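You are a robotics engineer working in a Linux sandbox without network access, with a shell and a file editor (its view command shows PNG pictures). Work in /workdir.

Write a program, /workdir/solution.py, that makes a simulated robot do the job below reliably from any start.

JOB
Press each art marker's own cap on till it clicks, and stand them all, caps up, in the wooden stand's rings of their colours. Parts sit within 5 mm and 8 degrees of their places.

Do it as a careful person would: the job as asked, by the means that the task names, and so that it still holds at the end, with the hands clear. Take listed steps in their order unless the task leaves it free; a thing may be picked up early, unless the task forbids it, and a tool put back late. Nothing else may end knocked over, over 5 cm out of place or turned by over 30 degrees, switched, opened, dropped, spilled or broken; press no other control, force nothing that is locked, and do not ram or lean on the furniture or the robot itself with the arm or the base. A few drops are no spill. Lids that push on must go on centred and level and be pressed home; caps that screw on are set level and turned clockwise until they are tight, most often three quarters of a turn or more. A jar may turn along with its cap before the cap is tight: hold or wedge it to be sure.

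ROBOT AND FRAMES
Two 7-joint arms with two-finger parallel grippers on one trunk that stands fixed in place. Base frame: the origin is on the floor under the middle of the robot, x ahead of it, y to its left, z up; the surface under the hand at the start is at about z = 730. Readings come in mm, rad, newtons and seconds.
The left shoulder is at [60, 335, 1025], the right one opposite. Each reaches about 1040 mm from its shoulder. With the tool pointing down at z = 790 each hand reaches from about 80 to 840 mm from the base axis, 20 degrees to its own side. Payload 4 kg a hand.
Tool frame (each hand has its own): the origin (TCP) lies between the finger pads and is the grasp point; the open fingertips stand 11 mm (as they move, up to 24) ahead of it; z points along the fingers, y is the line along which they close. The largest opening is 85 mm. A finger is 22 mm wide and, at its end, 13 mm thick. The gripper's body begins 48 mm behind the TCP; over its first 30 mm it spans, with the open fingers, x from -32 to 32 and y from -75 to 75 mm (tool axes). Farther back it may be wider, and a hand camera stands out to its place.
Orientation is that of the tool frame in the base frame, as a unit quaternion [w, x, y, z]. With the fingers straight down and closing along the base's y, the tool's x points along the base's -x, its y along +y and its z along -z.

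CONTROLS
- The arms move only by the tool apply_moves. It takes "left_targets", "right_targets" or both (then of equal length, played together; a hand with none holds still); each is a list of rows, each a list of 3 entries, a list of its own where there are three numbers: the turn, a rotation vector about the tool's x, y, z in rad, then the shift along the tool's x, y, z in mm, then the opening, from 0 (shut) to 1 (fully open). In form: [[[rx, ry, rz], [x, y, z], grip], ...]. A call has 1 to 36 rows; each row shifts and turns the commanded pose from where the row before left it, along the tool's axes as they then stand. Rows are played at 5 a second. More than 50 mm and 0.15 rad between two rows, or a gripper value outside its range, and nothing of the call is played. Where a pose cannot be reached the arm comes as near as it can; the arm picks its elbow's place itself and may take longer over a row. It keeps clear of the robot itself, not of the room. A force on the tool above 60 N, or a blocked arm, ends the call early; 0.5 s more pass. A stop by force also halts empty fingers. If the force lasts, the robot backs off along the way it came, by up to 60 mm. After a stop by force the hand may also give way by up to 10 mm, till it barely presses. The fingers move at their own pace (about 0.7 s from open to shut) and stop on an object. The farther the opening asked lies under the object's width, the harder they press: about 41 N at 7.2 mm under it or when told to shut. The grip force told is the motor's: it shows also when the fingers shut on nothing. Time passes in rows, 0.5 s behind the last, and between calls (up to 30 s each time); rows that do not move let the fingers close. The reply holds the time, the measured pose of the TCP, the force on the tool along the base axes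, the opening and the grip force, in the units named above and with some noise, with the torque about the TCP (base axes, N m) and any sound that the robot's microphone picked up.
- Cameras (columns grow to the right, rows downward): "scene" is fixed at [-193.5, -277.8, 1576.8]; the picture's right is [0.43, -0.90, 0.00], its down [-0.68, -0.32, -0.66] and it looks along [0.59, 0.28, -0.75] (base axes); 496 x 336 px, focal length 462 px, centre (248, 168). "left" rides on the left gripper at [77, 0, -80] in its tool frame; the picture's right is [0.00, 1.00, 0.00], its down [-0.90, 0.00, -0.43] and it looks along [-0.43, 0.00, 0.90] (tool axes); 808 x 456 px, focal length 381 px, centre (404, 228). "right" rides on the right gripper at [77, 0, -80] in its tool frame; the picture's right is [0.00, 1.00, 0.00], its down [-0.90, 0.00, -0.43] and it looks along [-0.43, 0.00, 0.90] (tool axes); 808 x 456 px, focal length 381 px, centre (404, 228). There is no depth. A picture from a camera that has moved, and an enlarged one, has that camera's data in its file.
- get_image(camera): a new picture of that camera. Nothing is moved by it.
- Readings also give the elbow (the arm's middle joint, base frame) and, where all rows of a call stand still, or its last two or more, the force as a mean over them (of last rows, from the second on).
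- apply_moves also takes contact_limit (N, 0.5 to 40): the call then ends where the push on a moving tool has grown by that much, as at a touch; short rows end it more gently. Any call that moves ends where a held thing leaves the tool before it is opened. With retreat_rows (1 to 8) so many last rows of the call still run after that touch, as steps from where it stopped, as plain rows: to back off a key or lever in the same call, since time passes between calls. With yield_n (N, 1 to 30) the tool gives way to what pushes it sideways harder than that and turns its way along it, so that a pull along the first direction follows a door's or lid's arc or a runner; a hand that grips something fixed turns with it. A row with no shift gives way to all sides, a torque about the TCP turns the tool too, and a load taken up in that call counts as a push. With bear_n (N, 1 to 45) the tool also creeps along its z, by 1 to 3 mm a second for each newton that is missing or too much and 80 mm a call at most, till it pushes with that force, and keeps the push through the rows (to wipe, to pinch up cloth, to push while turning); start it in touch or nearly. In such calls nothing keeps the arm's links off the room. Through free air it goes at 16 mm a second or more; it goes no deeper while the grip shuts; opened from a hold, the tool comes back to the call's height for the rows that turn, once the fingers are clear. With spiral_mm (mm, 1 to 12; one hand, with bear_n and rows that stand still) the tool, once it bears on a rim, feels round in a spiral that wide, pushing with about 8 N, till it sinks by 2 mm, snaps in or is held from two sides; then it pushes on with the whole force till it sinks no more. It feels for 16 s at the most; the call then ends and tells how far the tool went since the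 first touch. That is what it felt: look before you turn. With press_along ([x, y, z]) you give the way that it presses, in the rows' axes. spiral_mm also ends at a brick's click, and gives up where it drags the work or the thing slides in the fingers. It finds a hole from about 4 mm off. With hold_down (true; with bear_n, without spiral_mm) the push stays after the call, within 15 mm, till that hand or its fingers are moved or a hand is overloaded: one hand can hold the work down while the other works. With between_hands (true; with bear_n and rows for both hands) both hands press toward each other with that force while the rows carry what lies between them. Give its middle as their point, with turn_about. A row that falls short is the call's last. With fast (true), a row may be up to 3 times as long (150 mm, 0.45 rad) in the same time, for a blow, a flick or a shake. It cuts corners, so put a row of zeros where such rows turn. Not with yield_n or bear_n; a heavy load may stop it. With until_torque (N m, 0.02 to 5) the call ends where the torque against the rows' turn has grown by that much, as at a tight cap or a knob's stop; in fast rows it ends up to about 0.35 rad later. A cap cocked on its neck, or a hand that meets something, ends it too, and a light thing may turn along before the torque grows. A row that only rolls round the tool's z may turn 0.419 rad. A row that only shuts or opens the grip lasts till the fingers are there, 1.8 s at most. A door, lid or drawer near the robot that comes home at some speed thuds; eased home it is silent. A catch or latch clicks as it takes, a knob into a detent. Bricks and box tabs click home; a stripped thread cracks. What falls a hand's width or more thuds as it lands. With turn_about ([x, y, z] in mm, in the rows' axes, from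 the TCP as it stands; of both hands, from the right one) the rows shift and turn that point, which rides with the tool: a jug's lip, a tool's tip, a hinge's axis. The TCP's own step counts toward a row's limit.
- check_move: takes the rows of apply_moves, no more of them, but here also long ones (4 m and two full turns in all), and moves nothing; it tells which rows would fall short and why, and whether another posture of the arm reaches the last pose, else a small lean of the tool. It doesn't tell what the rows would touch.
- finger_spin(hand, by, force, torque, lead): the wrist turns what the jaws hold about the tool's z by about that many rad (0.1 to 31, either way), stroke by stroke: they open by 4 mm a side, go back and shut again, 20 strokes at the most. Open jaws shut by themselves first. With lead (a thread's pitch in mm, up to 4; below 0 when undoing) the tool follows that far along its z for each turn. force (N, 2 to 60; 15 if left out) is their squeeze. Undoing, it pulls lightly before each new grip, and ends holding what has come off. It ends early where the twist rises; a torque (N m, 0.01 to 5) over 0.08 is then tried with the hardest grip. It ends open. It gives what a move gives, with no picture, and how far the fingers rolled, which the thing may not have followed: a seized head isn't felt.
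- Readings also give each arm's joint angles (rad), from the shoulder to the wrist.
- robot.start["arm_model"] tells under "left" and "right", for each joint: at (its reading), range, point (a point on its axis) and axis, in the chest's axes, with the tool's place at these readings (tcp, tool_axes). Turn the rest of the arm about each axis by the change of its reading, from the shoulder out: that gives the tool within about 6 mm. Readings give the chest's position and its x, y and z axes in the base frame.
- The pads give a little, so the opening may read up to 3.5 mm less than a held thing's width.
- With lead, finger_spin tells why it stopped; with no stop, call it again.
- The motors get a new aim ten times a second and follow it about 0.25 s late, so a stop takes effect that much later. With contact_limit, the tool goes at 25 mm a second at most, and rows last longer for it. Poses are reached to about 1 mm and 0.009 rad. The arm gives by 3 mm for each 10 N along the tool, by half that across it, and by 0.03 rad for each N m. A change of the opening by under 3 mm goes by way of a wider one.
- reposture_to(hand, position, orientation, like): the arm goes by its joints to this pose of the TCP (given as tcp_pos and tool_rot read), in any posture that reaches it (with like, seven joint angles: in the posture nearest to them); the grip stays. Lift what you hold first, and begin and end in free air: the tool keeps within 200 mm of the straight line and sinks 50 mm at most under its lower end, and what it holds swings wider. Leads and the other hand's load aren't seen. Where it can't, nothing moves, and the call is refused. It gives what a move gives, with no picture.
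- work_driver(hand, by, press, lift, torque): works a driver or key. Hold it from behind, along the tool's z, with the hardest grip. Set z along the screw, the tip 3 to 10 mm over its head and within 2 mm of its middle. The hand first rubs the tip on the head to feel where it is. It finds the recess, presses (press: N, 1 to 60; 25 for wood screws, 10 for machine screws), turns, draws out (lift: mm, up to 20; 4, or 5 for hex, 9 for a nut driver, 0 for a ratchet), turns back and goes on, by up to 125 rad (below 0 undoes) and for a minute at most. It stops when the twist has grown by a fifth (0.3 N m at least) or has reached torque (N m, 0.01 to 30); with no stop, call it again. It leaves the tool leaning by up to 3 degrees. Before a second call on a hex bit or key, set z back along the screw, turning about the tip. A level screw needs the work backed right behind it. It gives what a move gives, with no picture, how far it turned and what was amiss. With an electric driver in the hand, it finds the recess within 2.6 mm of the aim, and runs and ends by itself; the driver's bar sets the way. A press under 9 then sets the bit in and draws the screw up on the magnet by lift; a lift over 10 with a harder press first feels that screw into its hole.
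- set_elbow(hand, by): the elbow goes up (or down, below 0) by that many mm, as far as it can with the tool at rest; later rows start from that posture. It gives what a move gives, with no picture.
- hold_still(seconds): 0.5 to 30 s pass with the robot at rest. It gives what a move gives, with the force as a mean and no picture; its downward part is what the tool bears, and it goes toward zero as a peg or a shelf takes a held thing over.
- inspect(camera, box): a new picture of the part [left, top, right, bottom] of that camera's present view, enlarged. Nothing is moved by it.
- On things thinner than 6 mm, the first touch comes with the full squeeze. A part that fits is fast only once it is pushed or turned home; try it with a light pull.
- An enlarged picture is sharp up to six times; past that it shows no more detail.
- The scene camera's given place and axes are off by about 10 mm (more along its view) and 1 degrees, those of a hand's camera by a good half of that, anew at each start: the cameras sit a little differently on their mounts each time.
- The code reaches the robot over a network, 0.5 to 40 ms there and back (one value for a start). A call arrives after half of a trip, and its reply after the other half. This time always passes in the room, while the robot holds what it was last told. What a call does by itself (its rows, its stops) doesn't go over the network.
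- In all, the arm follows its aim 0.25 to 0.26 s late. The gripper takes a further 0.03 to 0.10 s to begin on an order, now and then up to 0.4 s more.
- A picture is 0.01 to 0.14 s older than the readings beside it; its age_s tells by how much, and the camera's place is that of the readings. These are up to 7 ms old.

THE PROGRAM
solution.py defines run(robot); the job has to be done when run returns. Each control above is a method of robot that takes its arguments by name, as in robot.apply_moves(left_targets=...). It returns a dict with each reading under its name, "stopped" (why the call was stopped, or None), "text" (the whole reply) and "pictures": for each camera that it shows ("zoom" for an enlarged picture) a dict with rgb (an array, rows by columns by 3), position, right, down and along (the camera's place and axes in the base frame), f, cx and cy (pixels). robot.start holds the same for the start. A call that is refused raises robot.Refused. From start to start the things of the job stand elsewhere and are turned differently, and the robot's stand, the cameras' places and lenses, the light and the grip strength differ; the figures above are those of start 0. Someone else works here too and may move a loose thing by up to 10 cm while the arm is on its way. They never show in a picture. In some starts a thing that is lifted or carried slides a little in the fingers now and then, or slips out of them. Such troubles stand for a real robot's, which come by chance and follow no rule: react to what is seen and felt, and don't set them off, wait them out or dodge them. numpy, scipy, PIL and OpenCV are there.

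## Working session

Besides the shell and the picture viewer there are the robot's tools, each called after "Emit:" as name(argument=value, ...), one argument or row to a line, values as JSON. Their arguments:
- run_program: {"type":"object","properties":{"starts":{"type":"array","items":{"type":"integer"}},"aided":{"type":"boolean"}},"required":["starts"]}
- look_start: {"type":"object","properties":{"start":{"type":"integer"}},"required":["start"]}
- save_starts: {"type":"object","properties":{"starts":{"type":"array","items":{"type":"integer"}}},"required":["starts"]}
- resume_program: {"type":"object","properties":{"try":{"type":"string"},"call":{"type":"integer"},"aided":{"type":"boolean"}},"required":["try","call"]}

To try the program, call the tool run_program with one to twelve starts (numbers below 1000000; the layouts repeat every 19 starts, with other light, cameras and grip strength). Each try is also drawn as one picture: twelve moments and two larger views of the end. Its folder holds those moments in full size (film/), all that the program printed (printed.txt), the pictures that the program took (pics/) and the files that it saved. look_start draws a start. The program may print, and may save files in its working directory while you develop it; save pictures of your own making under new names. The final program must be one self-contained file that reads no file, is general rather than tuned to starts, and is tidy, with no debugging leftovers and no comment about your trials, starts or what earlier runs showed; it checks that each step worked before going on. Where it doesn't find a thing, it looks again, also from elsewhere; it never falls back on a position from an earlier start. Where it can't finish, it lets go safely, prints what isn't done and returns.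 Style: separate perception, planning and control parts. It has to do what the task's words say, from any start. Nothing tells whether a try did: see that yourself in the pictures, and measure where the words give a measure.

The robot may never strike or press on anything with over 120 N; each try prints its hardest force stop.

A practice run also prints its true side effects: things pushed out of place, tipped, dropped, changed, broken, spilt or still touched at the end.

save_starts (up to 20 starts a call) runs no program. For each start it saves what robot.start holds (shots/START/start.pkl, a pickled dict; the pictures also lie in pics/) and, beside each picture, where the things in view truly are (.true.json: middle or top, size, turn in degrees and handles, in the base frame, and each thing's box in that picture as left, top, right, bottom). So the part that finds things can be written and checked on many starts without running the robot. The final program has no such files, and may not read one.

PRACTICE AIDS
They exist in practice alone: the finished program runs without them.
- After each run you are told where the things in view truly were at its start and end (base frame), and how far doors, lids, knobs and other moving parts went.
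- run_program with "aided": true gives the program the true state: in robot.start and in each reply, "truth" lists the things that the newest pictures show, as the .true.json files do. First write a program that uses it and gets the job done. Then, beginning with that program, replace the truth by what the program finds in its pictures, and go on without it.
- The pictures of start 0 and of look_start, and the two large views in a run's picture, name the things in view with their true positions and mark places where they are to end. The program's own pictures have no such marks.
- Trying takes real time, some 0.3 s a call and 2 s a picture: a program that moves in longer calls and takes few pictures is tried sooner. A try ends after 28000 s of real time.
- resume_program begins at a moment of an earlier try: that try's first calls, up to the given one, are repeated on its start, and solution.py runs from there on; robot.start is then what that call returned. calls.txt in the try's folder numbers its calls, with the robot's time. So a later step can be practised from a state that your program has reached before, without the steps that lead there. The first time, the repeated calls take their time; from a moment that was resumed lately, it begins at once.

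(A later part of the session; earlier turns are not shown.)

```bash
cd /workdir/dev; cat src/b_see.py
```

```text
# ======================================================================================
# Perception
# ======================================================================================

WOOD, GREY, DARK, UNSEEN = range(len(COLOURS), len(COLOURS) + 4)
# How an edge shows: its class ends there, or gloss may hide that class, or it is darker inside.
PLAIN, GLOSSY, HOLLOW = range(3)
# Log ratios of red and blue to green, less those of the table: the colours, wood, grey, and the
# colours again as they show on the paler rings and on upright markers, which mirror the table.
CHROMAS = np.array([[0.88, 0.18], [0.40, -0.66], [-0.12, -0.95], [-0.80, -0.40], [-1.10, 0.28],
                    [-0.48, 0.98], [0.20, 0.98], [0.22, 0.45], [0.02, -0.02], [-0.25, 0.28],
                    [0.66, 0.15], [0.37, -0.37], [-0.12, -0.73], [-0.55, -0.38], [-0.75, 0.21],
                    [-0.14, 0.68], [0.17, 0.74], [0.30, 0.50]], np.float32)


def chroma(rgb):
    logs = np.log(rgb + 8.0)
    return logs[..., [0, 2]] - logs[..., [1]]


def table_chroma(rgb):
    """The table's colour in a picture that shows wood and grey things: the camera's colour cast."""
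    samples = chroma(cv2.blur(rgb, (5, 5))[::4, ::4].astype(np.float32)).reshape(-1, 2)

    def near(centre, radius):
        return samples[np.linalg.norm(samples - centre, axis=1) < radius]

    centres = np.column_stack(combinations(np.arange(-0.1, 0.7, 0.04), np.arange(-0.7, 0.1, 0.04)))
    centre = max(centres, key=lambda c: len(near(c, 0.08)) * len(near(c + CHROMAS[GREY], 0.1)) ** 0.5)
    for radius in (0.12, 0.08):
        centre = np.median(near(centre, radius), axis=0)
    return centre


def sample(image, pixels):
    pixels = pixels.astype(np.float32)
    return cv2.remap(image, pixels[..., 0], pixels[..., 1], cv2.INTER_LINEAR,
                     borderMode=cv2.BORDER_REPLICATE)


class Camera:
    """What has been learnt of a hand's camera: its colour cast and how it is off on its mount."""

    def __init__(self, picture):
        self.cast = table_chroma(picture["rgb"])
        self.turn, self.shift = np.eye(3), np.zeros(3)

    def set_mount(self, errors):
        self.turn, self.shift = turn(errors[:3]), errors[3:]


class Shot:
    """A picture of a hand's camera, with each pixel sorted into a colour class."""

    def __init__(self, picture, camera, tcp):
        self.camera = camera
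        self.focal = picture["f"]
        self.centre = np.array([picture["cx"], picture["cy"]]) - 0.5
        self.axes = axes_from(picture["right"], picture["along"])
        tool_axes = axes_from(self.axes @ CAMERA_AXES[0], self.axes @ CAMERA_AXES[2])
        self.tool = Pose(np.asarray(tcp, float), tool_axes)
        self.rgb = picture["rgb"].astype(np.float32)
        self.size = np.array(self.rgb.shape[1::-1])
        smooth = cv2.GaussianBlur(self.rgb, (0, 0), 0.8)
        self.value = smooth.max(axis=2)
        tint = chroma(smooth) - camera.cast
        self.classes = (tint @ CHROMAS.T - (CHROMAS ** 2).sum(axis=1) / 2).argmax(axis=2) % DARK
        wood = self.value[self.classes == WOOD]
        daylight = np.median(wood) if wood.size > 5000 else np.median(self.value)
        self.classes[(self.classes >= WOOD) & (self.value < 0.35 * daylight)] = DARK
        self.classes[(self.classes == GREY) & (self.value < 0.62 * daylight)] = DARK
        slope = np.linalg.norm(np.concatenate(np.gradient(smooth, axis=(0, 1)), axis=2), axis=2)
        self.sharpness = cv2.dilate((slope / (0.08 * daylight)).clip(0, 1) ** 2, np.ones((7, 7)))

    @property
    def eye(self):
        return self.tool.apply(CAMERA_PLACE) + self.axes @ self.camera.shift

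    def project(self, points):
        seen = (points - self.eye) @ (self.axes @ self.camera.turn)
        return self.centre + self.focal * seen[..., :2] / np.maximum(seen[..., 2:], 1.0)

    def on_plane(self, pixel, height):
        ray = self.axes @ self.camera.turn @ np.append((pixel - self.centre) / self.focal, 1.0)
        return self.eye + ray * (height - self.eye[2]) / min(ray[2], -0.1)

    def _look_up(self, image, points, outside):
        pixels = np.rint(self.project(points)).astype(int)
        inside = ((pixels >= 0) & (pixels < self.size)).all(axis=-1)
        pixels = np.clip(pixels, 0, self.size - 1)
        return np.where(inside, image[pixels[..., 1], pixels[..., 0]], outside)

    def classes_at(self, points):
        return self._look_up(self.classes, points, UNSEEN)

    def sharpness_at(self, points):
        return self._look_up(self.sharpness, points, 0.8)

    def patches(self, colour, height, least_area, most_area):
        """The middles of the patches of a colour, on the plane of the given height."""
        mask = (self.classes == COLOURS.index(colour)).astype(np.uint8)
        mask = cv2.morphologyEx(mask, cv2.MORPH_OPEN, np.ones((2, 2), np.uint8))
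        _, _, stats, middles = cv2.connectedComponentsWithStats(mask)
        found = []
        for pixels, middle in zip(stats[1:, cv2.CC_STAT_AREA], middles[1:]):
            point = self.on_plane(middle, height)
            area = pixels * (np.linalg.norm(point - self.eye) / self.focal) ** 2
            if pixels >= 12 and least_area < area < most_area:
                found.append((area, point))
        return [point for _, point in sorted(found, key=lambda entry: -entry[0])]

    def edges(self, outline, reach):
        """Where the picture shows an outline: edge pixels, their normals, and which are valid."""
        pixels = self.project(outline.points)
        along = self.project(outline.points + 0.1 * outline.tangents) - pixels
        normals = unit(along[:, ::-1] * [1, -1])
        outward = self.project(outline.points + 0.1 * outline.outwards) - pixels
        normals *= np.where((normals * outward).sum(axis=1) < 0, -1, 1)[:, None]
        steps = np.arange(-np.ceil(reach) - 3, np.ceil(reach) + 3.1, 0.5)
        lines = pixels[:, None] + steps[None, :, None] * normals[:, None]
        spots = np.clip(np.rint(lines).astype(int), 0, self.size - 1)
        classes = self.classes[spots[..., 1], spots[..., 0]]
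        colours = sample(self.rgb, lines)
        slope = np.linalg.norm(colours[:, 2:] - colours[:, :-2], axis=2)

        def flanks(values):
            """The means of some values just inside and just outside each step."""
            return (np.mean([np.roll(values, way * k, axis=1)[:, 6:-6] for k in (2, 3, 4, 5)], axis=0)
                    for way in (1, -1))

        within, beyond = flanks(classes == outline.fills)
        shade, light = flanks(colours.max(axis=2))
        contrast = np.select([outline.cues == GLOSSY, outline.cues == HOLLOW],
                             [(0.8 + 0.2 * within - beyond) * (slope[:, 5:-5] > 6),
                              light > 1.15 * shade + 2], within - beyond)
        nearness = 1 - 0.3 * np.abs(steps[6:-6]) / reach
        best = (contrast.clip(0) ** 2 * np.sqrt(slope[:, 5:-5]) * nearness).argmax(axis=1)
        rows, window = np.arange(len(pixels)), np.arange(-3, 4)
        peak = slope[rows[:, None], best[:, None] + 5 + window]
        peak = (peak - 0.5 * peak.max(axis=1, keepdims=True)).clip(0)
        offsets = steps[best + 6] + 0.5 * (peak @ window) / (peak.sum(axis=1) + 1e-6)
        found = pixels + offsets[:, None] * normals
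        valid = (contrast[rows, best] > 0.6) & ((found > 4) & (found < self.size - 5)).all(axis=1)
        return found, normals, valid


@dataclass
class Outline:
    """Points on a thing's rim as a camera sees it, each with the class inside it and its cue."""
    points: np.ndarray
    tangents: np.ndarray
    outwards: np.ndarray
    fills: np.ndarray
    cues: np.ndarray

    @staticmethod
    def join(pieces):
        return Outline(*(np.concatenate([np.broadcast_to(piece[k], (len(piece[0]), width))
                                         for piece in pieces])
                         for k, width in enumerate((3, 3, 3, 1, 1))))


def fit_outlines(model, spreads, reaches, start=0.0):
    """Finds the deviations, of the given spreads, that lay model(deviations) onto the edges seen.

    The model gives pairs of a shot and an outline. Blur may shift all edges a little outward.
    """
    spreads = np.append(spreads, 0.5)
    scaled = np.append(start / spreads[:-1], 0.0)
    for reach in reaches:
        seen = [shot.edges(outline, reach) for shot, outline in model((scaled * spreads)[:-1])]

        def residuals(values):
            *change, blur = values * spreads
            miss = blur + np.concatenate([
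                ((shot.project(outline.points) - found) * normals).sum(axis=1)[valid]
                for (shot, outline), (found, normals, valid) in zip(model(np.array(change)), seen)])
            return np.append(np.sign(miss) * np.sqrt(np.log1p((4 * miss / reach) ** 2)), values)

        scaled = least_squares(residuals, scaled, max_nfev=12, ftol=1e-3).x
    return (scaled * spreads)[:-1]


# ---- The stand ----

CIRCLE = level(np.arange(20) * np.pi / 10)


def stand_outline(stand):
    return Outline.join([(ring + RING_RADIUS * CIRCLE, np.cross(EZ, CIRCLE), CIRCLE, k, PLAIN)
                         for k, ring in enumerate(stand.pose.apply(RING_PLACES))])


def ring_shares(shot, rings):
    """For sets of eight ring centres: how much of each ring shows its colour, and only there."""
    own = np.arange(len(COLOURS))[:, None]
    on_ring = shot.classes_at(rings[..., None, :] + (RING_RADIUS + RING_INNER) / 2 * CIRCLE[::2])
    around = shot.classes_at(rings[..., None, :] + (RING_RADIUS + 5) * CIRCLE[::2])
    within = shot.classes_at(rings[..., None, :] + 3 * CIRCLE[::5])
    return ((on_ring == own).mean(axis=-1) - (around == own).mean(axis=-1)
            - (within == own).mean(axis=-1)).clip(0)


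def refine_stand(shot, stand):
    def moved(change):
        return Stand(stand.x + change[0], stand.y + change[1], stand.heading + change[2])

    change = fit_outlines(lambda change: [(shot, stand_outline(moved(change)))],
                          (5, 5, 0.1), (7, 3))
    return moved(change)


def find_stand(shot):
    """The stand, by laying the pattern of its rings over patches of their colours, or None."""
    headings = rad(np.arange(0, 360, 2.0))
    patterns = np.einsum("hij,kj->hki", turns(EZ, headings), RING_PLACES)
    best_score, best = 0.0, None
    for k, colour in enumerate(COLOURS):
        for point in shot.patches(colour, TABLE + RING_PLACES[k, 2], 150, 1200)[:6]:
            middles = point - patterns[:, k]
            scores = ring_shares(shot, middles[:, None] + patterns).sum(axis=1)
            h = scores.argmax()
            if scores[h] > best_score:
                best_score, best = scores[h], Stand(*middles[h, :2], headings[h])
    if best is None:
        return None
    stand = refine_stand(shot, best)
    shares = ring_shares(shot, stand.pose.apply(RING_PLACES))
    return stand if shares.sum() > 3.0 and np.sum(shares > 0.35) >= 4 else None


# ---- The cameras' mounts ----

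def pad_outline(tool):
    """The rims of the two pads of the fully open fingers."""
    tip, inner, outer, half = 10.8, 42.4, 50.7, 9.7
    rims = (([half, inner + 1.5, tip], [half, outer - 1.5, tip], EZ),
            ([half - 2, inner, tip], [2 - half, inner, tip], EZ - EY),
            ([-half, inner, tip - 3], [-half, inner, tip - 25], -EX - EY),
            ([half, outer, tip - 1.5], [half, outer, tip - 7], EY))
    pieces = []
    for mirror in ([1, 1, 1], [1, -1, 1]):
        for first, last, outward in rims:
            points = tool.apply(np.linspace(first, last, 6) * mirror)
            pieces.append((points, unit(points[-1] - points[0]), tool.R @ (outward * mirror), DARK,
                           PLAIN))
    return Outline.join(pieces)


def rough_mount(shots):
    """The shift of a camera that best lays the pads' rims onto the fingers in its pictures."""
    steps = np.arange(-21.0, 21.1, 1.5)
    shifts = np.column_stack(combinations(steps, steps, steps))
    scores = np.zeros(len(shifts))
    for shot in shots:
        rims = pad_outline(shot.tool)
        points = rims.points[::2] - (shifts @ shot.axes.T)[:, None]
        margin = 1.3 * unit(rims.outwards[::2])
        scores += ((shot.classes_at(points - margin) == DARK)
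                   & (shot.classes_at(points + margin) < DARK)).sum(axis=1)
    return shifts[scores.argmax()]


def calibrate(camera, shots):
    """Sets a camera's mount from its view of its own fingers and of the stand's rings.

    Returns whether the pictures confirm the result.
    """
    camera.set_mount(np.zeros(6))
    start = np.append(np.zeros(3), rough_mount(shots))
    camera.set_mount(start)
    sights = [(shot, find_stand(shot)) for shot in shots]
    sights = [(shot, stand) for shot, stand in sights if stand]
    first = sights[0][1] if sights else None
    sights = [shot for shot, stand in sights
              if np.hypot(stand.x - first.x, stand.y - first.y) < 14
              and abs(wrap(stand.heading - first.heading)) < rad(4)]

    def model(change):
        camera.set_mount(start + change[:6])
        pairs = [(shot, pad_outline(shot.tool)) for shot in shots]
        if sights:
            rings = stand_outline(Stand(first.x + change[6], first.y + change[7],
                                        first.heading + change[8]))
            rings.points = rings.points + change[9] * EZ
            pairs += [(shot, rings) for shot in sights]
        return pairs

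    change = fit_outlines(model, [0.007] * 3 + [3] * 3 + [10, 10, 0.1, 3], (10, 6, 3, 3))
    camera.set_mount(start + change[:6])
    agreements = []
    for shot in shots:
        rims = pad_outline(shot.tool)
        found, _, valid = shot.edges(rims, 3)
        near = np.linalg.norm(found - shot.project(rims.points), axis=1) < 1.2
        agreements.append(np.mean(valid & near))
    return max(agreements) > 0.65


# ---- Markers and caps ----

OWN = -1
CLIP_STATION = 115
BARREL = (-9, 88)
# Stretches that a rod shows whichever way its label is turned: from, to, radius and class.
STRETCHES = {
    MARKER: [(2, 20, BARREL_RADIUS, OWN), (89.5, 98.5, BARREL_RADIUS, OWN), (102, 112, 6.4, GREY),
             (118, 124, 4.1, GREY)],
    CAP: [(2, 20, CAP_RADIUS, OWN), (23, 40, CAP_RADIUS, OWN)],
    CAPPED: [(2, 20, BARREL_RADIUS, OWN), (102, 113, CAP_RADIUS, OWN),
             (CLIP_STATION, 138, CAP_RADIUS, OWN)]}
# Where its own colour ends: station, direction, radius, the radius of what comes next, and cue.
RIMS = {MARKER: [(0, -1, 7.0, 0, PLAIN), (BARREL_LENGTH, 1, 7.3, 6.4, PLAIN),
                 (126, -1, 2.2, 3.8, PLAIN)],
        CAP: [(0, -1, 8.5, 0, GLOSSY), (LENGTH[CAP], 1, 8.9, 0, PLAIN)],
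        CAPPED: [(0, -1, 7.0, 0, PLAIN), (LENGTH[CAPPED], 1, 8.5, 0, GLOSSY)]}
MOUTH_RADIUS = 6.9


def facing_frame(origins, axes, eye):
    """For rods: the directions across them toward the eye and sideways, and the eye's distance."""
    toward = eye - origins
    toward = toward - (toward * axes).sum(axis=-1, keepdims=True) * axes
    return unit(toward), np.cross(axes, unit(toward)), np.linalg.norm(toward, axis=-1)


def rod_outline(rod, eye, swell=0.0):
    """A rod's sides and rims as seen from the eye. Its sides may seem wider by the swell."""
    own = COLOURS.index(rod.colour)
    near, aside, distance = facing_frame(rod.origin, rod.axis, eye)
    pieces = []
    for first, last, radius, fill in STRETCHES[rod.kind]:
        if (rod.kind, first) == (CAPPED, CLIP_STATION):
            continue
        limb = np.arccos(min(radius / distance, 1.0))
        for side in (-1, 1):
            outward = np.cos(limb) * near + side * np.sin(limb) * aside
            pieces.append((rod.at(np.linspace(first, last, 5)) + (radius + swell) * outward, rod.axis,
                           outward, own if fill == OWN else fill, PLAIN))
    angles = np.linspace(-0.8, 0.8, 7)[:, None]
    spokes = np.cos(angles) * near + np.sin(angles) * aside
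    tangents = np.cross(rod.axis, spokes)
    for station, direction, radius, next_radius, cue in RIMS[rod.kind]:
        centre = rod.at(station)
        if direction * (eye - centre) @ rod.axis > 0:
            radius = next_radius or -radius
        pieces.append((centre + radius * spokes, tangents, direction * rod.axis, own, cue))
    if rod.kind == CAP:
        shows = distance < 150 and unit(eye - rod.end) @ rod.axis > 0.15
        pieces.append((rod.end + MOUTH_RADIUS * spokes, tangents, spokes, UNSEEN,
                       HOLLOW if shows else PLAIN))
    return Outline.join(pieces)


def hidden_stretch(held):
    """The stretch (from, to) of a held rod that its hand's camera may not see."""
    return (-9, 22) if held.kind == CAP else (112, 141) if held.hangs else BARREL


def rod_scores(shot, colour, kind, origins, axes, hidden=None):
    """How well rods with these origins and axes match the picture; 1 is a full match.

    A rod with a hidden stretch is in the air, and need not show there, nor be wholly in the
    picture. Any other lies on the table, with little but the table round it.
    """
    near, aside, _ = facing_frame(origins, axes, shot.eye)
    own, grey, dark = np.eye(UNSEEN + 1)[[COLOURS.index(colour), GREY, DARK]]
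    grey += 0.85 * dark if hidden else 0.0
    around = (1 - own) * np.where(np.arange(UNSEEN + 1) < WOOD, 1.0 if hidden else 0.65, 1.0)

    def share(worths, stations, sideways, toward):
        """The mean worth of the classes at some probes, laid out in each rod's frame."""
        stations, sideways = combinations(stations, sideways)
        points = ((origins + np.reshape(toward, (-1, 1)) * near)[:, None]
                  + stations[:, None] * axes[:, None] + sideways[:, None] * aside[:, None])
        worths = np.append(worths[:UNSEEN], 0.8 if hidden else 0.0)
        excused = 0.6 * ((hidden[0] < stations) & (stations < hidden[1])) if hidden else 0.0
        return np.maximum(worths[shot.classes_at(points)], excused).mean(axis=1)

    score = np.ones(len(origins))
    for first, last, girth, fill in STRETCHES[kind]:
        stations = np.linspace(first + 1, last - 1, 3)
        inside = share(own if fill == OWN else grey, stations, np.array([-0.7, 0, 0.7]) * girth,
                       0.7 * girth)
        score *= 0.15 + 0.85 * inside
        if fill == OWN:
            for side in (-1, 1):
                score *= 0.6 + 0.4 * share(around, stations, [side * (girth + 2.5)], 0.0)
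    for station, direction, girth, next_radius, _ in RIMS[kind]:
        if next_radius:
            continue
        centres = origins + station * axes
        faces = direction * ((shot.eye - centres) * axes).sum(axis=1) > 0
        score *= 0.4 + 0.6 * share(around, [station + 3 * direction], (-2, 2),
                                   np.where(faces, -girth - 1, girth + 1))
        if hidden and not hidden[0] < station < hidden[1]:
            circles = centres[:, None] + girth * (CIRCLE[:, :1] * near[:, None]
                                                  + CIRCLE[:, 1:2] * aside[:, None])
            sharpness = shot.sharpness_at(circles)
            near_arc, far_arc = (sharpness[:, np.arange(-3, 4) + k].mean(axis=1) for k in (0, 10))
            score *= np.where(faces, (0.6 + 0.4 * near_arc) * (0.2 + 0.8 * far_arc ** 2),
                              0.2 + 0.8 * near_arc ** 2)
    if kind == MARKER:
        score *= 0.6 + 0.4 * share(own, (128, 130), (0,), 1.0)
        score *= 0.3 + 0.7 * share(around, (123, 130), (-6, 6), 0.0)
    if kind != CAP:
        score *= 0.4 + 0.6 * share(own + grey, np.arange(26, 87, 12), (-2.5, 2.5), BARREL_RADIUS)
    return score


def rod_score(shot, rod, hidden=None):
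    return rod_scores(shot, rod.colour, rod.kind, rod.origin[None], rod.axis[None], hidden)[0]


def match_rod(shot, guess, hidden, pivot, shifts, tilts, trust=0.12):
    """A partly hidden rod near a guess, and how well it matches.

    Shifts (three) and tilts (two, about the pivot) are vectors as long as their likely errors.
    """
    shifts, tilts = np.array(shifts), np.array(tilts)

    def moved(changes):
        R = turn(changes[..., 3:] @ tilts)
        return pivot + R @ (guess.origin - pivot) + changes[..., :3] @ shifts, R @ guess.axis

    def model(change):
        return [(shot, rod_outline(guess.placed(*moved(change[:5])), shot.eye, change[5]))]

    scatter, best = np.random.default_rng(0), np.zeros((1, 5))
    for spread in (1.3, 0.4, 0.15):
        tried = scatter.choice(best, 4000) + scatter.normal(0, spread, (4000, 5))
        tried = np.concatenate([best, tried])
        scores = rod_scores(shot, guess.colour, guess.kind, *moved(tried), hidden)
        best = tried[np.argsort(-scores * np.exp(-trust * (tried ** 2).sum(axis=1)))[:40]]
    scale = shot.focal / guess.distance_to(shot.eye)
    change = fit_outlines(model, [1] * 5 + [0.5], (max(2 * scale, 4), max(scale, 3), 3),
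                          np.append(best[0], 0))
    rod = guess.placed(*moved(change[:5]))
    return rod, rod_score(shot, rod, hidden)


def lying_height(kind):
    return TABLE + (BARREL_RADIUS if kind == MARKER else CAP_RADIUS if kind == CAP else 8.3)


def refine_lying(shot, rod):
    def moved(change):
        axis = level(heading_of(rod.axis) + change[2])
        middle = rod.middle + np.append(change[:2], 0.0)
        return rod.placed(middle - LENGTH[rod.kind] / 2 * axis, axis)

    scale = shot.focal / np.linalg.norm(rod.middle - shot.eye)
    change = fit_outlines(lambda change: [(shot, rod_outline(moved(change), shot.eye))],
                          (4, 4, 0.15), (max(3, 4 * scale), 3))
    return moved(change)


def find_lying(shot, colour, kind):
    """The marker, cap or capped marker of a colour that lies on the table, or None.

    A cap's two ends are not told apart.
    """
    length = LENGTH[kind]
    if kind == CAP:
        sweep = combinations(rad(np.arange(0, 180, 10)), (-4, 0, 4), (-3, 0, 3))
    else:
        sweep = combinations(rad(np.arange(0, 360, 5)), np.arange(-60, 61, 6), (0,))
    nudges = combinations(rad(np.arange(-5, 5.1, 1.25)), (-4, -2, 0, 2, 4), np.arange(-3, 4))

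    def best_of(middle, heading, changes):
        axes = level(heading + changes[0])
        middles = middle + changes[1][:, None] * axes + changes[2][:, None] * np.cross(EZ, axes)
        scores = rod_scores(shot, colour, kind, middles - length / 2 * axes, axes)
        k = scores.argmax()
        return scores[k], middles[k], heading + changes[0][k]

    matches = [best_of(*best_of(point, 0.0, sweep)[1:], nudges)
               for point in shot.patches(colour, lying_height(kind), 150, 3500)[:6]]
    score, middle, heading = max(matches, key=lambda match: match[0], default=(0, None, None))
    if score < 0.5:
        return None
    axis = level(heading)
    return refine_lying(shot, Rod(colour, kind, middle - length / 2 * axis, axis))


def find_held(shot, guess):
    """A rod in the fingers of the hand that took the picture, in that tool's frame, or None.

    Where it doesn't show clearly at about its place, it may have slid or swung far.
    """
    axis = unit(guess.axis * [1, 0, 1])
    guess = guess.placed(guess.middle * [1, 0, 1] - LENGTH[guess.kind] / 2 * axis, axis)
    rod, closing = guess.carried(shot.tool), shot.tool.R[:, 1]
    across = np.cross(rod.axis, closing)
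    (near, near_score), (far, far_score) = (
        match_rod(shot, rod, hidden_stretch(guess), shot.tool.apply(14 * EZ),
                  (slide * rod.axis, sink * across, 0.6 * closing), (swing * closing, 0.008 * across), trust)
        for slide, sink, swing, trust in ((6, 1.5, 0.09, 0.12), (10, 6, 0.22, 0.03)))
    seen, score = (far, far_score) if far_score > 1.3 * near_score else (near, near_score)
    return seen.carried(shot.tool.inverse()) if score > 0.12 else None


def find_offered(shot, guess, closing):
    """A rod that the other hand holds out, its fingers closing this way, or None."""
    across = np.cross(guess.axis, closing)
    seen, score = match_rod(shot, guess, BARREL, guess.at(BARREL_LENGTH),
                            (3 * guess.axis, 4 * across, 1.9 * closing),
                            (0.06 * closing, 0.009 * across))
    return seen if score > 0.12 else None


def shows_standing(shot, seat):
    """Whether a picture shows the top and the side of the cap of a marker that is in its seat."""
    near, aside, _ = facing_frame(seat.origin, seat.axis, shot.eye)
    spokes = CIRCLE[:, :1] * near + CIRCLE[:, 1:2] * aside
    top = seat.end + 0.6 * CAP_RADIUS * spokes[::2]
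    side = seat.at(np.arange(104.0, 140.0, 7.0))[:, None] + CAP_RADIUS * spokes[[-2, 0, 2]]
    behind = seat.end + (CAP_RADIUS + 3.5) * spokes[5:16]
    leans = np.column_stack(combinations(np.arange(-5, 6), np.arange(-5, 6), [0]))[:, None]
    top, side, behind = ((shot.classes_at(probes.reshape(-1, 3) + leans)
                          == COLOURS.index(seat.colour)).mean(axis=1)
                         for probes in (top, side, behind))
    return (top * (0.3 + 0.7 * side) * (1 - behind)).max() > 0.6


def shows_mouth(shot, cap):
    """Whether the end of a cap that faces the camera is hollow."""
    end, outward = (cap.end, cap.axis) if (shot.eye - cap.middle) @ cap.axis > 0 else (
        cap.origin, -cap.axis)
    spokes = CIRCLE @ np.roll(axes_from(outward, shot.eye - end), -1, axis=1).T
    middle, rim = (sample(shot.value, shot.project(end + radius * spokes)[None])
                   for radius in (3.5, CAP_RADIUS - 1.0))
    return np.median(middle) < 0.7 * np.median(rim)


def find_clutter(shot, rod):
    """Points of the other things that lie on the table round a rod."""
    steps = np.arange(-110.0, 110.1, 2.0)
    grid = rod.middle + np.stack(np.meshgrid(steps, steps, [0.0]), axis=-1)[:, :, 0]
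    classes = shot.classes_at(grid)
    grey = (classes == GREY).astype(np.uint8)
    floor = cv2.dilate(cv2.erode(grey, np.ones((12, 12))), np.ones((22, 22)))
    filled = (classes < WOOD) | (grey > floor)
    filled &= rod.distance_to(grid) > RADIUS[rod.kind] + 5
    filled = cv2.morphologyEx(filled.astype(np.uint8), cv2.MORPH_OPEN, np.ones((3, 3)))
    return grid[filled > cv2.erode(filled, np.ones((3, 3)))]
```

```bash
cd /workdir/dev; cat src/c_plan.py
```

```text
# ======================================================================================
# Planning
# ======================================================================================

SHOULDERS = {hand: np.array([60.0, 335.0 * SIDE[hand], 1025.0]) for hand in HANDS}
UPPER_ARM, FOREARM, WRIST_TO_TCP = 420.8, 314.4, 309.5
SWIVEL = rad(30)
TRAVEL_HEIGHT, HANGING_HEIGHT = 990.0, 1065.0
HAND_FOR = {MARKER: "left", CAPPED: "left", CAP: "right"}
# Where the camera is at a grasp: its heading from that of the rod. Capping needs the first.
FACING, BACKWARD, LENGTHWISE = (0.0,), (np.pi,), (np.pi / 2, -np.pi / 2)
CAP_GRIP_DEPTH, CAP_OPENING = 20.0, 26.0


# ---- The arms ----

def arm_shape(hand, pose, swivel):
    """Elbow and wrist, from the shoulder, with the elbow swung out so far from its highest place."""
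    wrist = pose.backed(WRIST_TO_TCP).p - SHOULDERS[hand]
    distance = np.linalg.norm(wrist, axis=-1, keepdims=True)
    line = wrist / distance
    along = np.clip((UPPER_ARM ** 2 - FOREARM ** 2) / distance / 2 + distance / 2, 0, UPPER_ARM)
    off_line = (np.cos(swivel) * unit(EZ - line * line[..., 2:])
                + np.sin(swivel) * SIDE[hand] * unit(np.cross(EZ, line)))
    return along * line + np.sqrt(UPPER_ARM ** 2 - along ** 2) * off_line, wrist


def wrist_state(hand, pose, swivel):
    """The wrist's distance from the shoulder, its bend and its roll."""
    elbow, wrist = arm_shape(hand, pose, swivel)
    forearm = np.einsum("...ji,...j->...i", pose.R, unit(elbow - wrist))
    return (np.linalg.norm(wrist, axis=-1), np.arccos(-forearm[..., 2]),
            np.arctan2(SIDE[hand] * forearm[..., 1], -forearm[..., 0]))


def easy_posture(hand, pose):
    """Joint angles that give a pose with the elbow somewhat out, and that elbow's place."""
    elbow, wrist = arm_shape(hand, pose, SWIVEL)
    upper, fore = unit(elbow), unit(wrist - elbow)
    bend = np.arccos(np.clip(upper @ fore, -1, 1))
    at_shoulder = axes_from(unit(fore - np.cos(bend) * upper), upper)
    at_wrist = (at_shoulder @ turn(bend * EY)).T @ pose.R @ turn(np.pi * EZ)
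    first, last = (Rotation.from_matrix(R).as_euler("ZYZ") for R in (at_shoulder, at_wrist))
    signs = np.array([-SIDE[hand], 1, SIDE[hand], 1, SIDE[hand], 1, SIDE[hand]])
    return signs * np.concatenate([first, [bend], last]), SHOULDERS[hand] + elbow


def ease(hand, pose):
    """How easily an arm takes a pose: 1 is far from all of its limits, below 0 is out of reach."""
    margins = [np.ones(pose.p.shape[:-1])]
    for swivel in SWIVEL + rad([-15, 0, 15]):
        distance, bend, roll = wrist_state(hand, pose, swivel)
        margins += [(distance - 255) / 50, (725 - distance) / 50, (bend - 0.2) / 0.3,
                    (2.0 - bend) / 0.3, (2.95 - np.abs(roll)) / 0.4]
    return np.min(margins, axis=0)


def lean_and_spin(hand, pose, roll):
    """The tool's lean from the vertical, and its spin counted as the wrist winds to this roll."""
    z = pose.R[:, 2]
    lean = unit(np.cross(-EZ, z)) * np.arccos(np.clip(-z[2], -1, 1))
    spin = heading_of(-turn(lean).T @ pose.R[:, 0])
    about = heading_of(pose.p - SHOULDERS[hand]) + SIDE[hand] * (np.pi - roll)
    return np.append(lean, about + wrap(spin - about))


def plan_path(hand, start, roll, goals, step):
    """Poses, a row apart, on straight lines through the goals, that do not overwind the wrist."""
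    path, attitude = [start], lean_and_spin(hand, start, roll)
    for goal in goals:
        start = path[-1]
        change = lean_and_spin(hand, goal, wrist_state(hand, goal, SWIVEL)[2]) - attitude
        if np.linalg.norm(turn_vector(goal.R @ start.R.T)) < 0.3:
            change[3] = wrap(change[3])
        count = int(max(np.linalg.norm(goal.p - start.p) / step, np.linalg.norm(change) / 0.12)) + 1
        for share in np.arange(1, count + 1) / count:
            between = attitude + share * change
            path.append(Pose(start.p + share * (goal.p - start.p),
                             turn(between[:3]) @ turn(between[3] * EZ) @ DOWN))
        attitude = attitude + change
    return path


# ---- The gripper and what is in its way ----

def fingertip(opening):
    return np.interp(opening, (0, 26, 55, 85), (24.0, 23.7, 20.5, 11.0))


def clearance(poses, opening, obstacles):
    """For each pose, the least gap between the hand and obstacles given as rows x, y, z, radius."""
    near = np.linalg.norm(obstacles[:, :2] - poses.p[:, :2].mean(axis=0), axis=1) < 190
    obstacles = obstacles[near]
    x, y, z = np.moveaxis((obstacles[:, :3] - poses.p[:, None]) @ poses.R, -1, 0)
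    half = opening / 2
    half_width = np.interp(-z, (-3, 27, 65), (half + 13, half + 31, max(half + 40, 68)))
    half_depth = np.interp(-z, (-3, 15), (11, 19))
    fingers = np.max([np.abs(y) - half_width, np.abs(x) - half_depth, z - fingertip(opening)], 0)
    body = np.maximum(np.hypot(x, y) - 42, z + 48)
    camera = np.max([np.abs(x - 78) - 32, np.abs(y) - 25, z + 68], axis=0)
    return (np.min([fingers, body, camera], axis=0) - obstacles[:, 3]).min(axis=1, initial=100.0)


def stand_obstacles(stand, standing):
    """The rims of the stand's tiers and the markers that stand in it."""
    length, width = STAND_HALF
    points = []
    for top, (near, far) in zip(TIER_HEIGHTS, ((-width, 0), (0, width))):
        corners = np.array([[-length, near, top], [length, near, top], [length, far, top],
                            [-length, far, top], [-length, near, top]])
        points += [np.linspace(a, b, int(np.linalg.norm(b - a) / 6), endpoint=False)
                   for a, b in zip(corners, corners[1:])]
    return np.concatenate([spheres(stand.pose.apply(np.concatenate(points)), 0.0),
                           standing_obstacles(stand, standing)])


def standing_obstacles(stand, standing):
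    points = [stand.seat(colour).at(np.arange(43.0, 140.0, 8.0)) for colour in standing]
    return spheres(np.reshape(points, (-1, 3)), CAP_RADIUS)


def spheres(points, radius):
    return np.column_stack([points, np.full(len(points), radius)])


# ---- Grasps ----

@dataclass
class Grasp:
    hand: str
    pose: Pose
    opening: float
    width: float
    gap: float
    feasible: bool


def plan_grasp(hand, rod, sides, obstacles):
    """The best grasp from above of a lying rod, with the fingertips down on the table."""
    lengthwise = sides == LENGTHWISE
    width = LENGTH[CAP] if lengthwise else 2 * (CAP_RADIUS if rod.kind == CAP else BARREL_RADIUS)
    opening = width + 8.0
    stations = (21.0,) if rod.kind == CAP else (66.0, 56.0, 76.0)
    side, station, pitch, roll = combinations(sides, stations, rad(np.arange(-25, 26, 5)),
                                              rad(np.arange(-15, 16, 5)))
    R = (axes_from(level(heading_of(rod.axis) + side), -EZ) @ turns(EX, roll) @ turns(EY, pitch))
    lowest_corner = 11 * np.abs(R[:, 2, 0]) + (opening / 2 + 8) * np.abs(R[:, 2, 1])
    bite = (rod.middle[2] - TABLE - lowest_corner) / -R[:, 2, 2]
    poses = Pose(rod.at(station) + (bite - fingertip(opening))[:, None] * R[:, :, 2], R)
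    gaps, eases = clearance(poses, opening, obstacles), ease(hand, poses)
    feasible = (gaps > 1.0) & (eases > 0) & (bite > 2.5)
    # Leaning the hand back toward the robot keeps it off whatever stands behind the work.
    lean = 0.08 if rod.kind == CAP else 0.25
    scores = (100 * feasible + 2 * np.minimum(gaps, 8) + 6 * eases + 2 * np.minimum(bite, 4.5)
              + 8 * np.minimum(R[:, 0, 2], lean) - 6 * np.abs(roll) - 2 * np.abs(pitch)
              - 0.1 * np.abs(station - stations[0]))
    k = scores.argmax()
    return Grasp(hand, poses[k], opening, width, gaps[k], bool(feasible[k]))


def grasp_choices(rod):
    """The hands and sides from which a rod may be taken, the most useful first."""
    own = HAND_FOR[rod.kind]
    ways = (FACING, BACKWARD, LENGTHWISE) if rod.kind == CAP else (FACING, BACKWARD)
    return [(hand, sides) for hand in (own, OTHER[own]) for sides in ways]


def next_colour(colours, lying, stand, standing):
    """The colour whose marker, once it stands, is least in the way of the things still to be taken."""
    def room_left(colour):
        obstacles = stand_obstacles(stand, standing + [colour])
        near = [rod for rod in lying if rod.colour != colour
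                and rod.distance_to(stand.ring(colour)) < 150]
        return min([7.0] + [plan_grasp(HAND_FOR[rod.kind], rod, FACING, obstacles).gap
                            for rod in near])

    return max(colours, key=room_left)


def pose_holding(held, goal, closing):
    """The tool pose or poses that put a held rod on a goal, with the fingers closing this way."""
    R = axes_from(goal.axis, closing) @ axes_from(held.axis, EY).T
    return Pose(goal.origin - R @ held.origin, R)


def plan_lay_down(hand, held, is_free, around, obstacles):
    """The pose that lays a held rod on a free place from which it is easy to take, or None."""
    steps = np.arange(-200.0, 200.1, 20.0)
    dx, dy, heading = combinations(steps, steps, rad(np.arange(-90, 91, 15)))
    length, axes = LENGTH[held.kind], level(heading)
    middles = np.column_stack([around[0] + dx, around[1] + dy,
                               np.full(len(dx), lying_height(held.kind))])
    along, aside = combinations(np.arange(-length / 2 - 35, length / 2 + 46, 9.0),
                                np.arange(-36.0, 37.0, 9.0))
    probes = (middles[:, None] + along[:, None] * axes[:, None]
              + aside[:, None] * np.cross(EZ, axes)[:, None])
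    facing = axes_from(axes, -EZ)
    R = facing @ axes_from(held.axis, EZ).T
    poses = Pose(middles - R @ held.middle, R)
    retake = Pose(middles + 16 * EZ, facing)
    scores = (30 * is_free(probes).mean(axis=1) + ease(hand, poses)
              + ease(HAND_FOR[held.kind], retake) - np.hypot(dx, dy) / 400 - 0.2 * np.abs(heading))
    for k in np.argsort(-scores)[:2000]:
        if clearance(poses[[k]], 50.0, obstacles)[0] > 15 and ease(hand, poses[k]) > 0:
            return poses[k]
    return None


# ---- Looking ----

def plan_view(hand, target, distance, heading):
    """A pose that shows a target from this far, with the camera on about the heading's side."""
    spin, lean_x, lean_y = combinations(rad(np.arange(-60, 61, 20)), rad(np.arange(-30, 31, 10)),
                                        rad(np.arange(-30, 31, 10)))
    R = turn(np.outer(lean_x, EX) + np.outer(lean_y, EY)) @ axes_from(level(heading + spin), -EZ)
    places = target - R @ (CAMERA_PLACE + distance * unit([-0.3, 0.0, 0.95]))
    places[:, 2] = np.maximum(places[:, 2], TRAVEL_HEIGHT)
    poses = Pose(places, R)
    return poses[(4 * np.minimum(ease(hand, poses), 0.7) - np.abs(spin)
                  - 2 * np.hypot(lean_x, lean_y)).argmax()]


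def plan_sighting(over, held, stand, standing):
    """A pose near the one over a ring that shows the ring, and nothing coloured behind the tail."""
    coloured = np.concatenate([spheres(stand.pose.apply(RING_PLACES), RING_RADIUS),
                               standing_obstacles(stand, standing)])

    def fault(pose):
        x, _, z = pose.inverse().apply(stand.ring(held.colour)) - CAMERA_PLACE
        eye = pose.apply(CAMERA_PLACE)
        sight = unit(pose.apply(held.origin) - eye)
        gap = (np.linalg.norm(np.cross(coloured[:, :3] - eye, sight), axis=1) - coloured[:, 3]).min()
        return (max(x + 0.05 * z, 0.0) + 3 * max(18.0 - gap, 0.0)
                - 200 * min(ease("right", pose), 0.2) + 0.1 * np.linalg.norm(pose.p - over.p))

    steps = np.arange(-90.0, 91.0, 15.0)
    return min((over.shifted([dx, dy, 0.0]) for dx in steps for dy in steps), key=fault)


# ---- Capping, handing over and standing up ----

def meeting_point(stand):
    """Where the hands meet: in the air beside the stand, over the side where the caps lie."""
    return np.array([np.clip(stand.x - 30, 350, 540), np.clip(stand.y - 190, -260, -160), 960.0])


def plan_capping(marker, cap, stand, gap):
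    """Poses of both hands that hold marker and cap in line, this far apart, from two sides."""
    axis = unit([-0.66, -0.6, -0.45])
    level_closing = unit(np.cross(-EZ, axis))
    nib = meeting_point(stand) + 40 * axis
    return {"left": pose_holding(marker, marker.placed(nib - LENGTH[MARKER] * axis, axis),
                                 turn(rad(45) * axis) @ level_closing),
            "right": pose_holding(cap, cap.placed(nib + (gap + LENGTH[CAP]) * axis, -axis),
                                  turn(rad(-45) * axis) @ -level_closing)}


def plan_offer(capped, stand):
    """The left hand's pose that holds the cap's end up toward the right hand."""
    axis = unit([-0.2, -1.0, 1.2])
    origin = meeting_point(stand) - BARREL_LENGTH * axis + 30 * EZ
    return pose_holding(capped, capped.placed(origin, axis), -EX)


def hanging(colour, tilt):
    """A capped marker held by the end of its cap, with its tail tilted toward the camera."""
    axis = -np.array([np.sin(tilt), 0.0, np.cos(tilt)])
    cap_end = fingertip(0) * EZ + CAP_GRIP_DEPTH * axis
    return Rod(colour, CAPPED, cap_end - LENGTH[CAPPED] * axis, axis)


def hangs_well(held):
    """Whether a hanging marker is held far enough down its cap, and straight enough, to stand it."""
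    return held.end[2] < fingertip(0) - 9 and -0.2 < -held.axis[0] < 0.6


def crosswise(colour):
    """A capped marker held by the middle of its barrel, with its cap toward the camera."""
    return Rod(colour, CAPPED, np.array([-66.0, 0.0, 17.0]), EX)


def plan_takeover(wanted, capped):
    """The right hand's easiest closing direction that keeps its camera off that of the left hand."""
    closings = turns(capped.axis, rad(np.arange(-40, 41, 10))) @ np.cross(capped.axis, EX)
    eases = ease("right", pose_holding(wanted, capped, -closings))
    return -closings[(eases - 0.02 * np.abs(np.arange(-4, 5))).argmax()]


def plan_insertion(held, stand, standing):
    """A score, and the right hand's closing direction, for lowering a held marker into its ring."""
    seat, obstacles = stand.seat(held.colour), stand_obstacles(stand, standing)
    closings = level(rad(np.arange(0, 360, 5)))
    seated = pose_holding(held, seat, closings)
    entering = seated.shifted((HOLE_DEPTH + 15) * EZ)
    eases = np.minimum(ease("right", seated), ease("right", entering))
    gaps = clearance(seated, CAP_OPENING, obstacles)
    eyes = entering.p + entering.R @ CAMERA_PLACE
    sight = stand.ring(held.colour) + np.multiply.outer(np.linspace(0.2, 0.8, 13),
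                                                        eyes - stand.ring(held.colour))
    sight_gaps = np.min([np.full(len(eyes), 25.0)]
                        + [stand.seat(colour).distance_to(sight).min(axis=0)
                           for colour in standing], axis=0)
    scores = 10 * eases + np.minimum(gaps, 12) + 0.2 * sight_gaps - 50 * ((eases < 0) | (gaps < 2))
    return scores.max(), closings[scores.argmax()]


def choose_hanging(colour, stand, standing):
    """How the marker should hang in the right hand: as straight as reach and room allow."""
    return max((hanging(colour, tilt) for tilt in rad([5, 12, 19, 26])),
               key=lambda held: plan_insertion(held, stand, standing)[0] - 6 * abs(held.axis[0]))


def plan_over_ring(held, stand, closing):
    """The pose that has the tail over its ring and above all caps, leaning if reach needs it."""
    tail = np.append(stand.ring(held.colour)[:2], HANGING_HEIGHT - LENGTH[CAPPED] - 4)
    inward = unit((SHOULDERS["right"] - tail) * [1, 1, 0])
    poses = [pose_holding(held, held.placed(tail, EZ + np.tan(lean) * inward), closing)
             for lean in rad(np.arange(0, 29, 4))]
    return max(poses, key=lambda pose: min(ease("right", pose), 0.3))
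```

```bash
cd /workdir/dev; cat src/d_control.py
```

```text
# ======================================================================================
# Control
# ======================================================================================

FAST, SLOW, CREEP = 45.0, 12.0, 3.0
ROWS_A_CALL = 36
SHORT = "out of reach"


class Mishap(Exception):
    """A step did not work."""


class Lost(Mishap):
    """A thing was not found anywhere."""


class Arms:
    """Moves the hands from where they are measured to be, and takes their pictures."""

    def __init__(self, robot):
        self.robot = robot
        self.reading = robot.start
        self.sounds = ""
        self.openings = {hand: FULL_OPENING for hand in HANDS}
        self.cameras = {}

    def pose(self, hand):
        w, x, y, z = self.reading[hand + "_tool_rot"]
        return Pose(np.array(self.reading[hand + "_tcp_pos"], float),
                    Rotation.from_quat([x, y, z, w]).as_matrix())

    def width(self, hand):
        return self.reading[hand + "_width"]

    def look(self, hand):
        picture = self.robot.get_image(camera=hand)["pictures"][hand]
        if hand not in self.cameras:
            self.cameras[hand] = Camera(picture)
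        return Shot(picture, self.cameras[hand], self.pose(hand).p)

    def wait(self, seconds):
        self.reading = self.robot.hold_still(seconds=seconds)

    def _row(self, hand, start, end):
        return [turn_vector(start.R.T @ end.R).tolist(), (start.R.T @ (end.p - start.p)).tolist(),
                self.openings[hand] / FULL_OPENING]

    def _still(self, hand):
        return [[0.0] * 3, [0.0] * 3, self.openings[hand] / FULL_OPENING]

    def _rows(self, hand, goals, step):
        roll = self.reading[hand + "_joint angles"][6]
        path = plan_path(hand, self.pose(hand), roll, goals, step)
        return [self._row(hand, start, end) for start, end in zip(path, path[1:])]

    def _ask(self, control, **arguments):
        """Calls a control that moves. Returns why it fell short, or None."""
        try:
            self.reading = control(**arguments)
        except self.robot.Refused as refusal:
            return str(refusal)
        self.sounds += str(self.reading.get("heard") or "")
        return self.reading["stopped"] or (SHORT if SHORT in self.reading["text"] else None)

    def _play(self, rows, **options):
        """Plays rows for one hand or both. Returns why they ended early, or None."""
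        count = max(len(own) for own in rows.values())
        rows = {hand: own + [self._still(hand)] * (count - len(own)) for hand, own in rows.items()}
        for first in range(0, count, ROWS_A_CALL):
            targets = {hand + "_targets": own[first:first + ROWS_A_CALL]
                       for hand, own in rows.items()}
            trouble = self._ask(self.robot.apply_moves, **targets, **options)
            if trouble:
                return trouble
        return None

    def move(self, paths, step=FAST):
        """Takes one hand or both through lists of poses in free air, and lets them come to rest."""
        trouble = self._play({hand: self._rows(hand, goals, step) + [self._still(hand)]
                              for hand, goals in paths.items()})
        off = max(np.linalg.norm(self.pose(hand).p - goals[-1].p) for hand, goals in paths.items())
        if trouble and (trouble != SHORT or off > 10):
            raise Mishap(f"a move ended early: {trouble}")

    def relax(self, hand):
        """Brings an arm back to an easy posture where its elbow has strayed. The tool stays."""
        pose = self.pose(hand)
        angles, elbow = easy_posture(hand, pose)
        strayed = (np.linalg.norm(elbow - self.reading[hand + "_elbow"]) > 70
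                   or np.abs(angles - self.reading[hand + "_joint angles"]).max() > 1.2)
        if strayed and np.abs(angles).max() < 3.0:
            self._ask(self.robot.reposture_to, hand=hand, position=pose.p.tolist(),
                      orientation=list(self.reading[hand + "_tool_rot"]), like=angles.tolist())

    def lift_elbow(self, hand):
        """Lifts an elbow that has sunk toward the table. The tool stays."""
        sag = easy_posture(hand, self.pose(hand))[1][2] - self.reading[hand + "_elbow"][2]
        if sag > 150:
            self._ask(self.robot.set_elbow, hand=hand, by=float(sag) - 50)

    def settle(self, hand, goal, step=FAST, point=np.zeros(3)):
        """Moves a hand to a pose, till a point that rides with the tool is just where it should be."""
        for _ in range(4):
            self.move({hand: [goal]}, step)
            off = np.linalg.norm(self.pose(hand).apply(point) - goal.apply(point))
            if off < 0.9:
                return
        if off > 3:
            raise Mishap(f"the {hand} hand stayed {off:.0f} mm off its aim")

    def feel(self, hand, shift, force, step=CREEP):
        """Shifts a hand till it meets this force. Returns whether it did."""
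        rows = self._rows(hand, [self.pose(hand).shifted(shift)], step)
        trouble = self._play({hand: rows}, contact_limit=force)
        if trouble and "force" not in trouble:
            raise Mishap(f"a move ended early: {trouble}")
        return bool(trouble)

    def set_opening(self, hand, opening):
        """Opens or shuts the fingers. Returns the width that they then have."""
        self.openings[hand] = float(opening)
        self._play({hand: [self._still(hand)] * 2})
        return self.width(hand)
```

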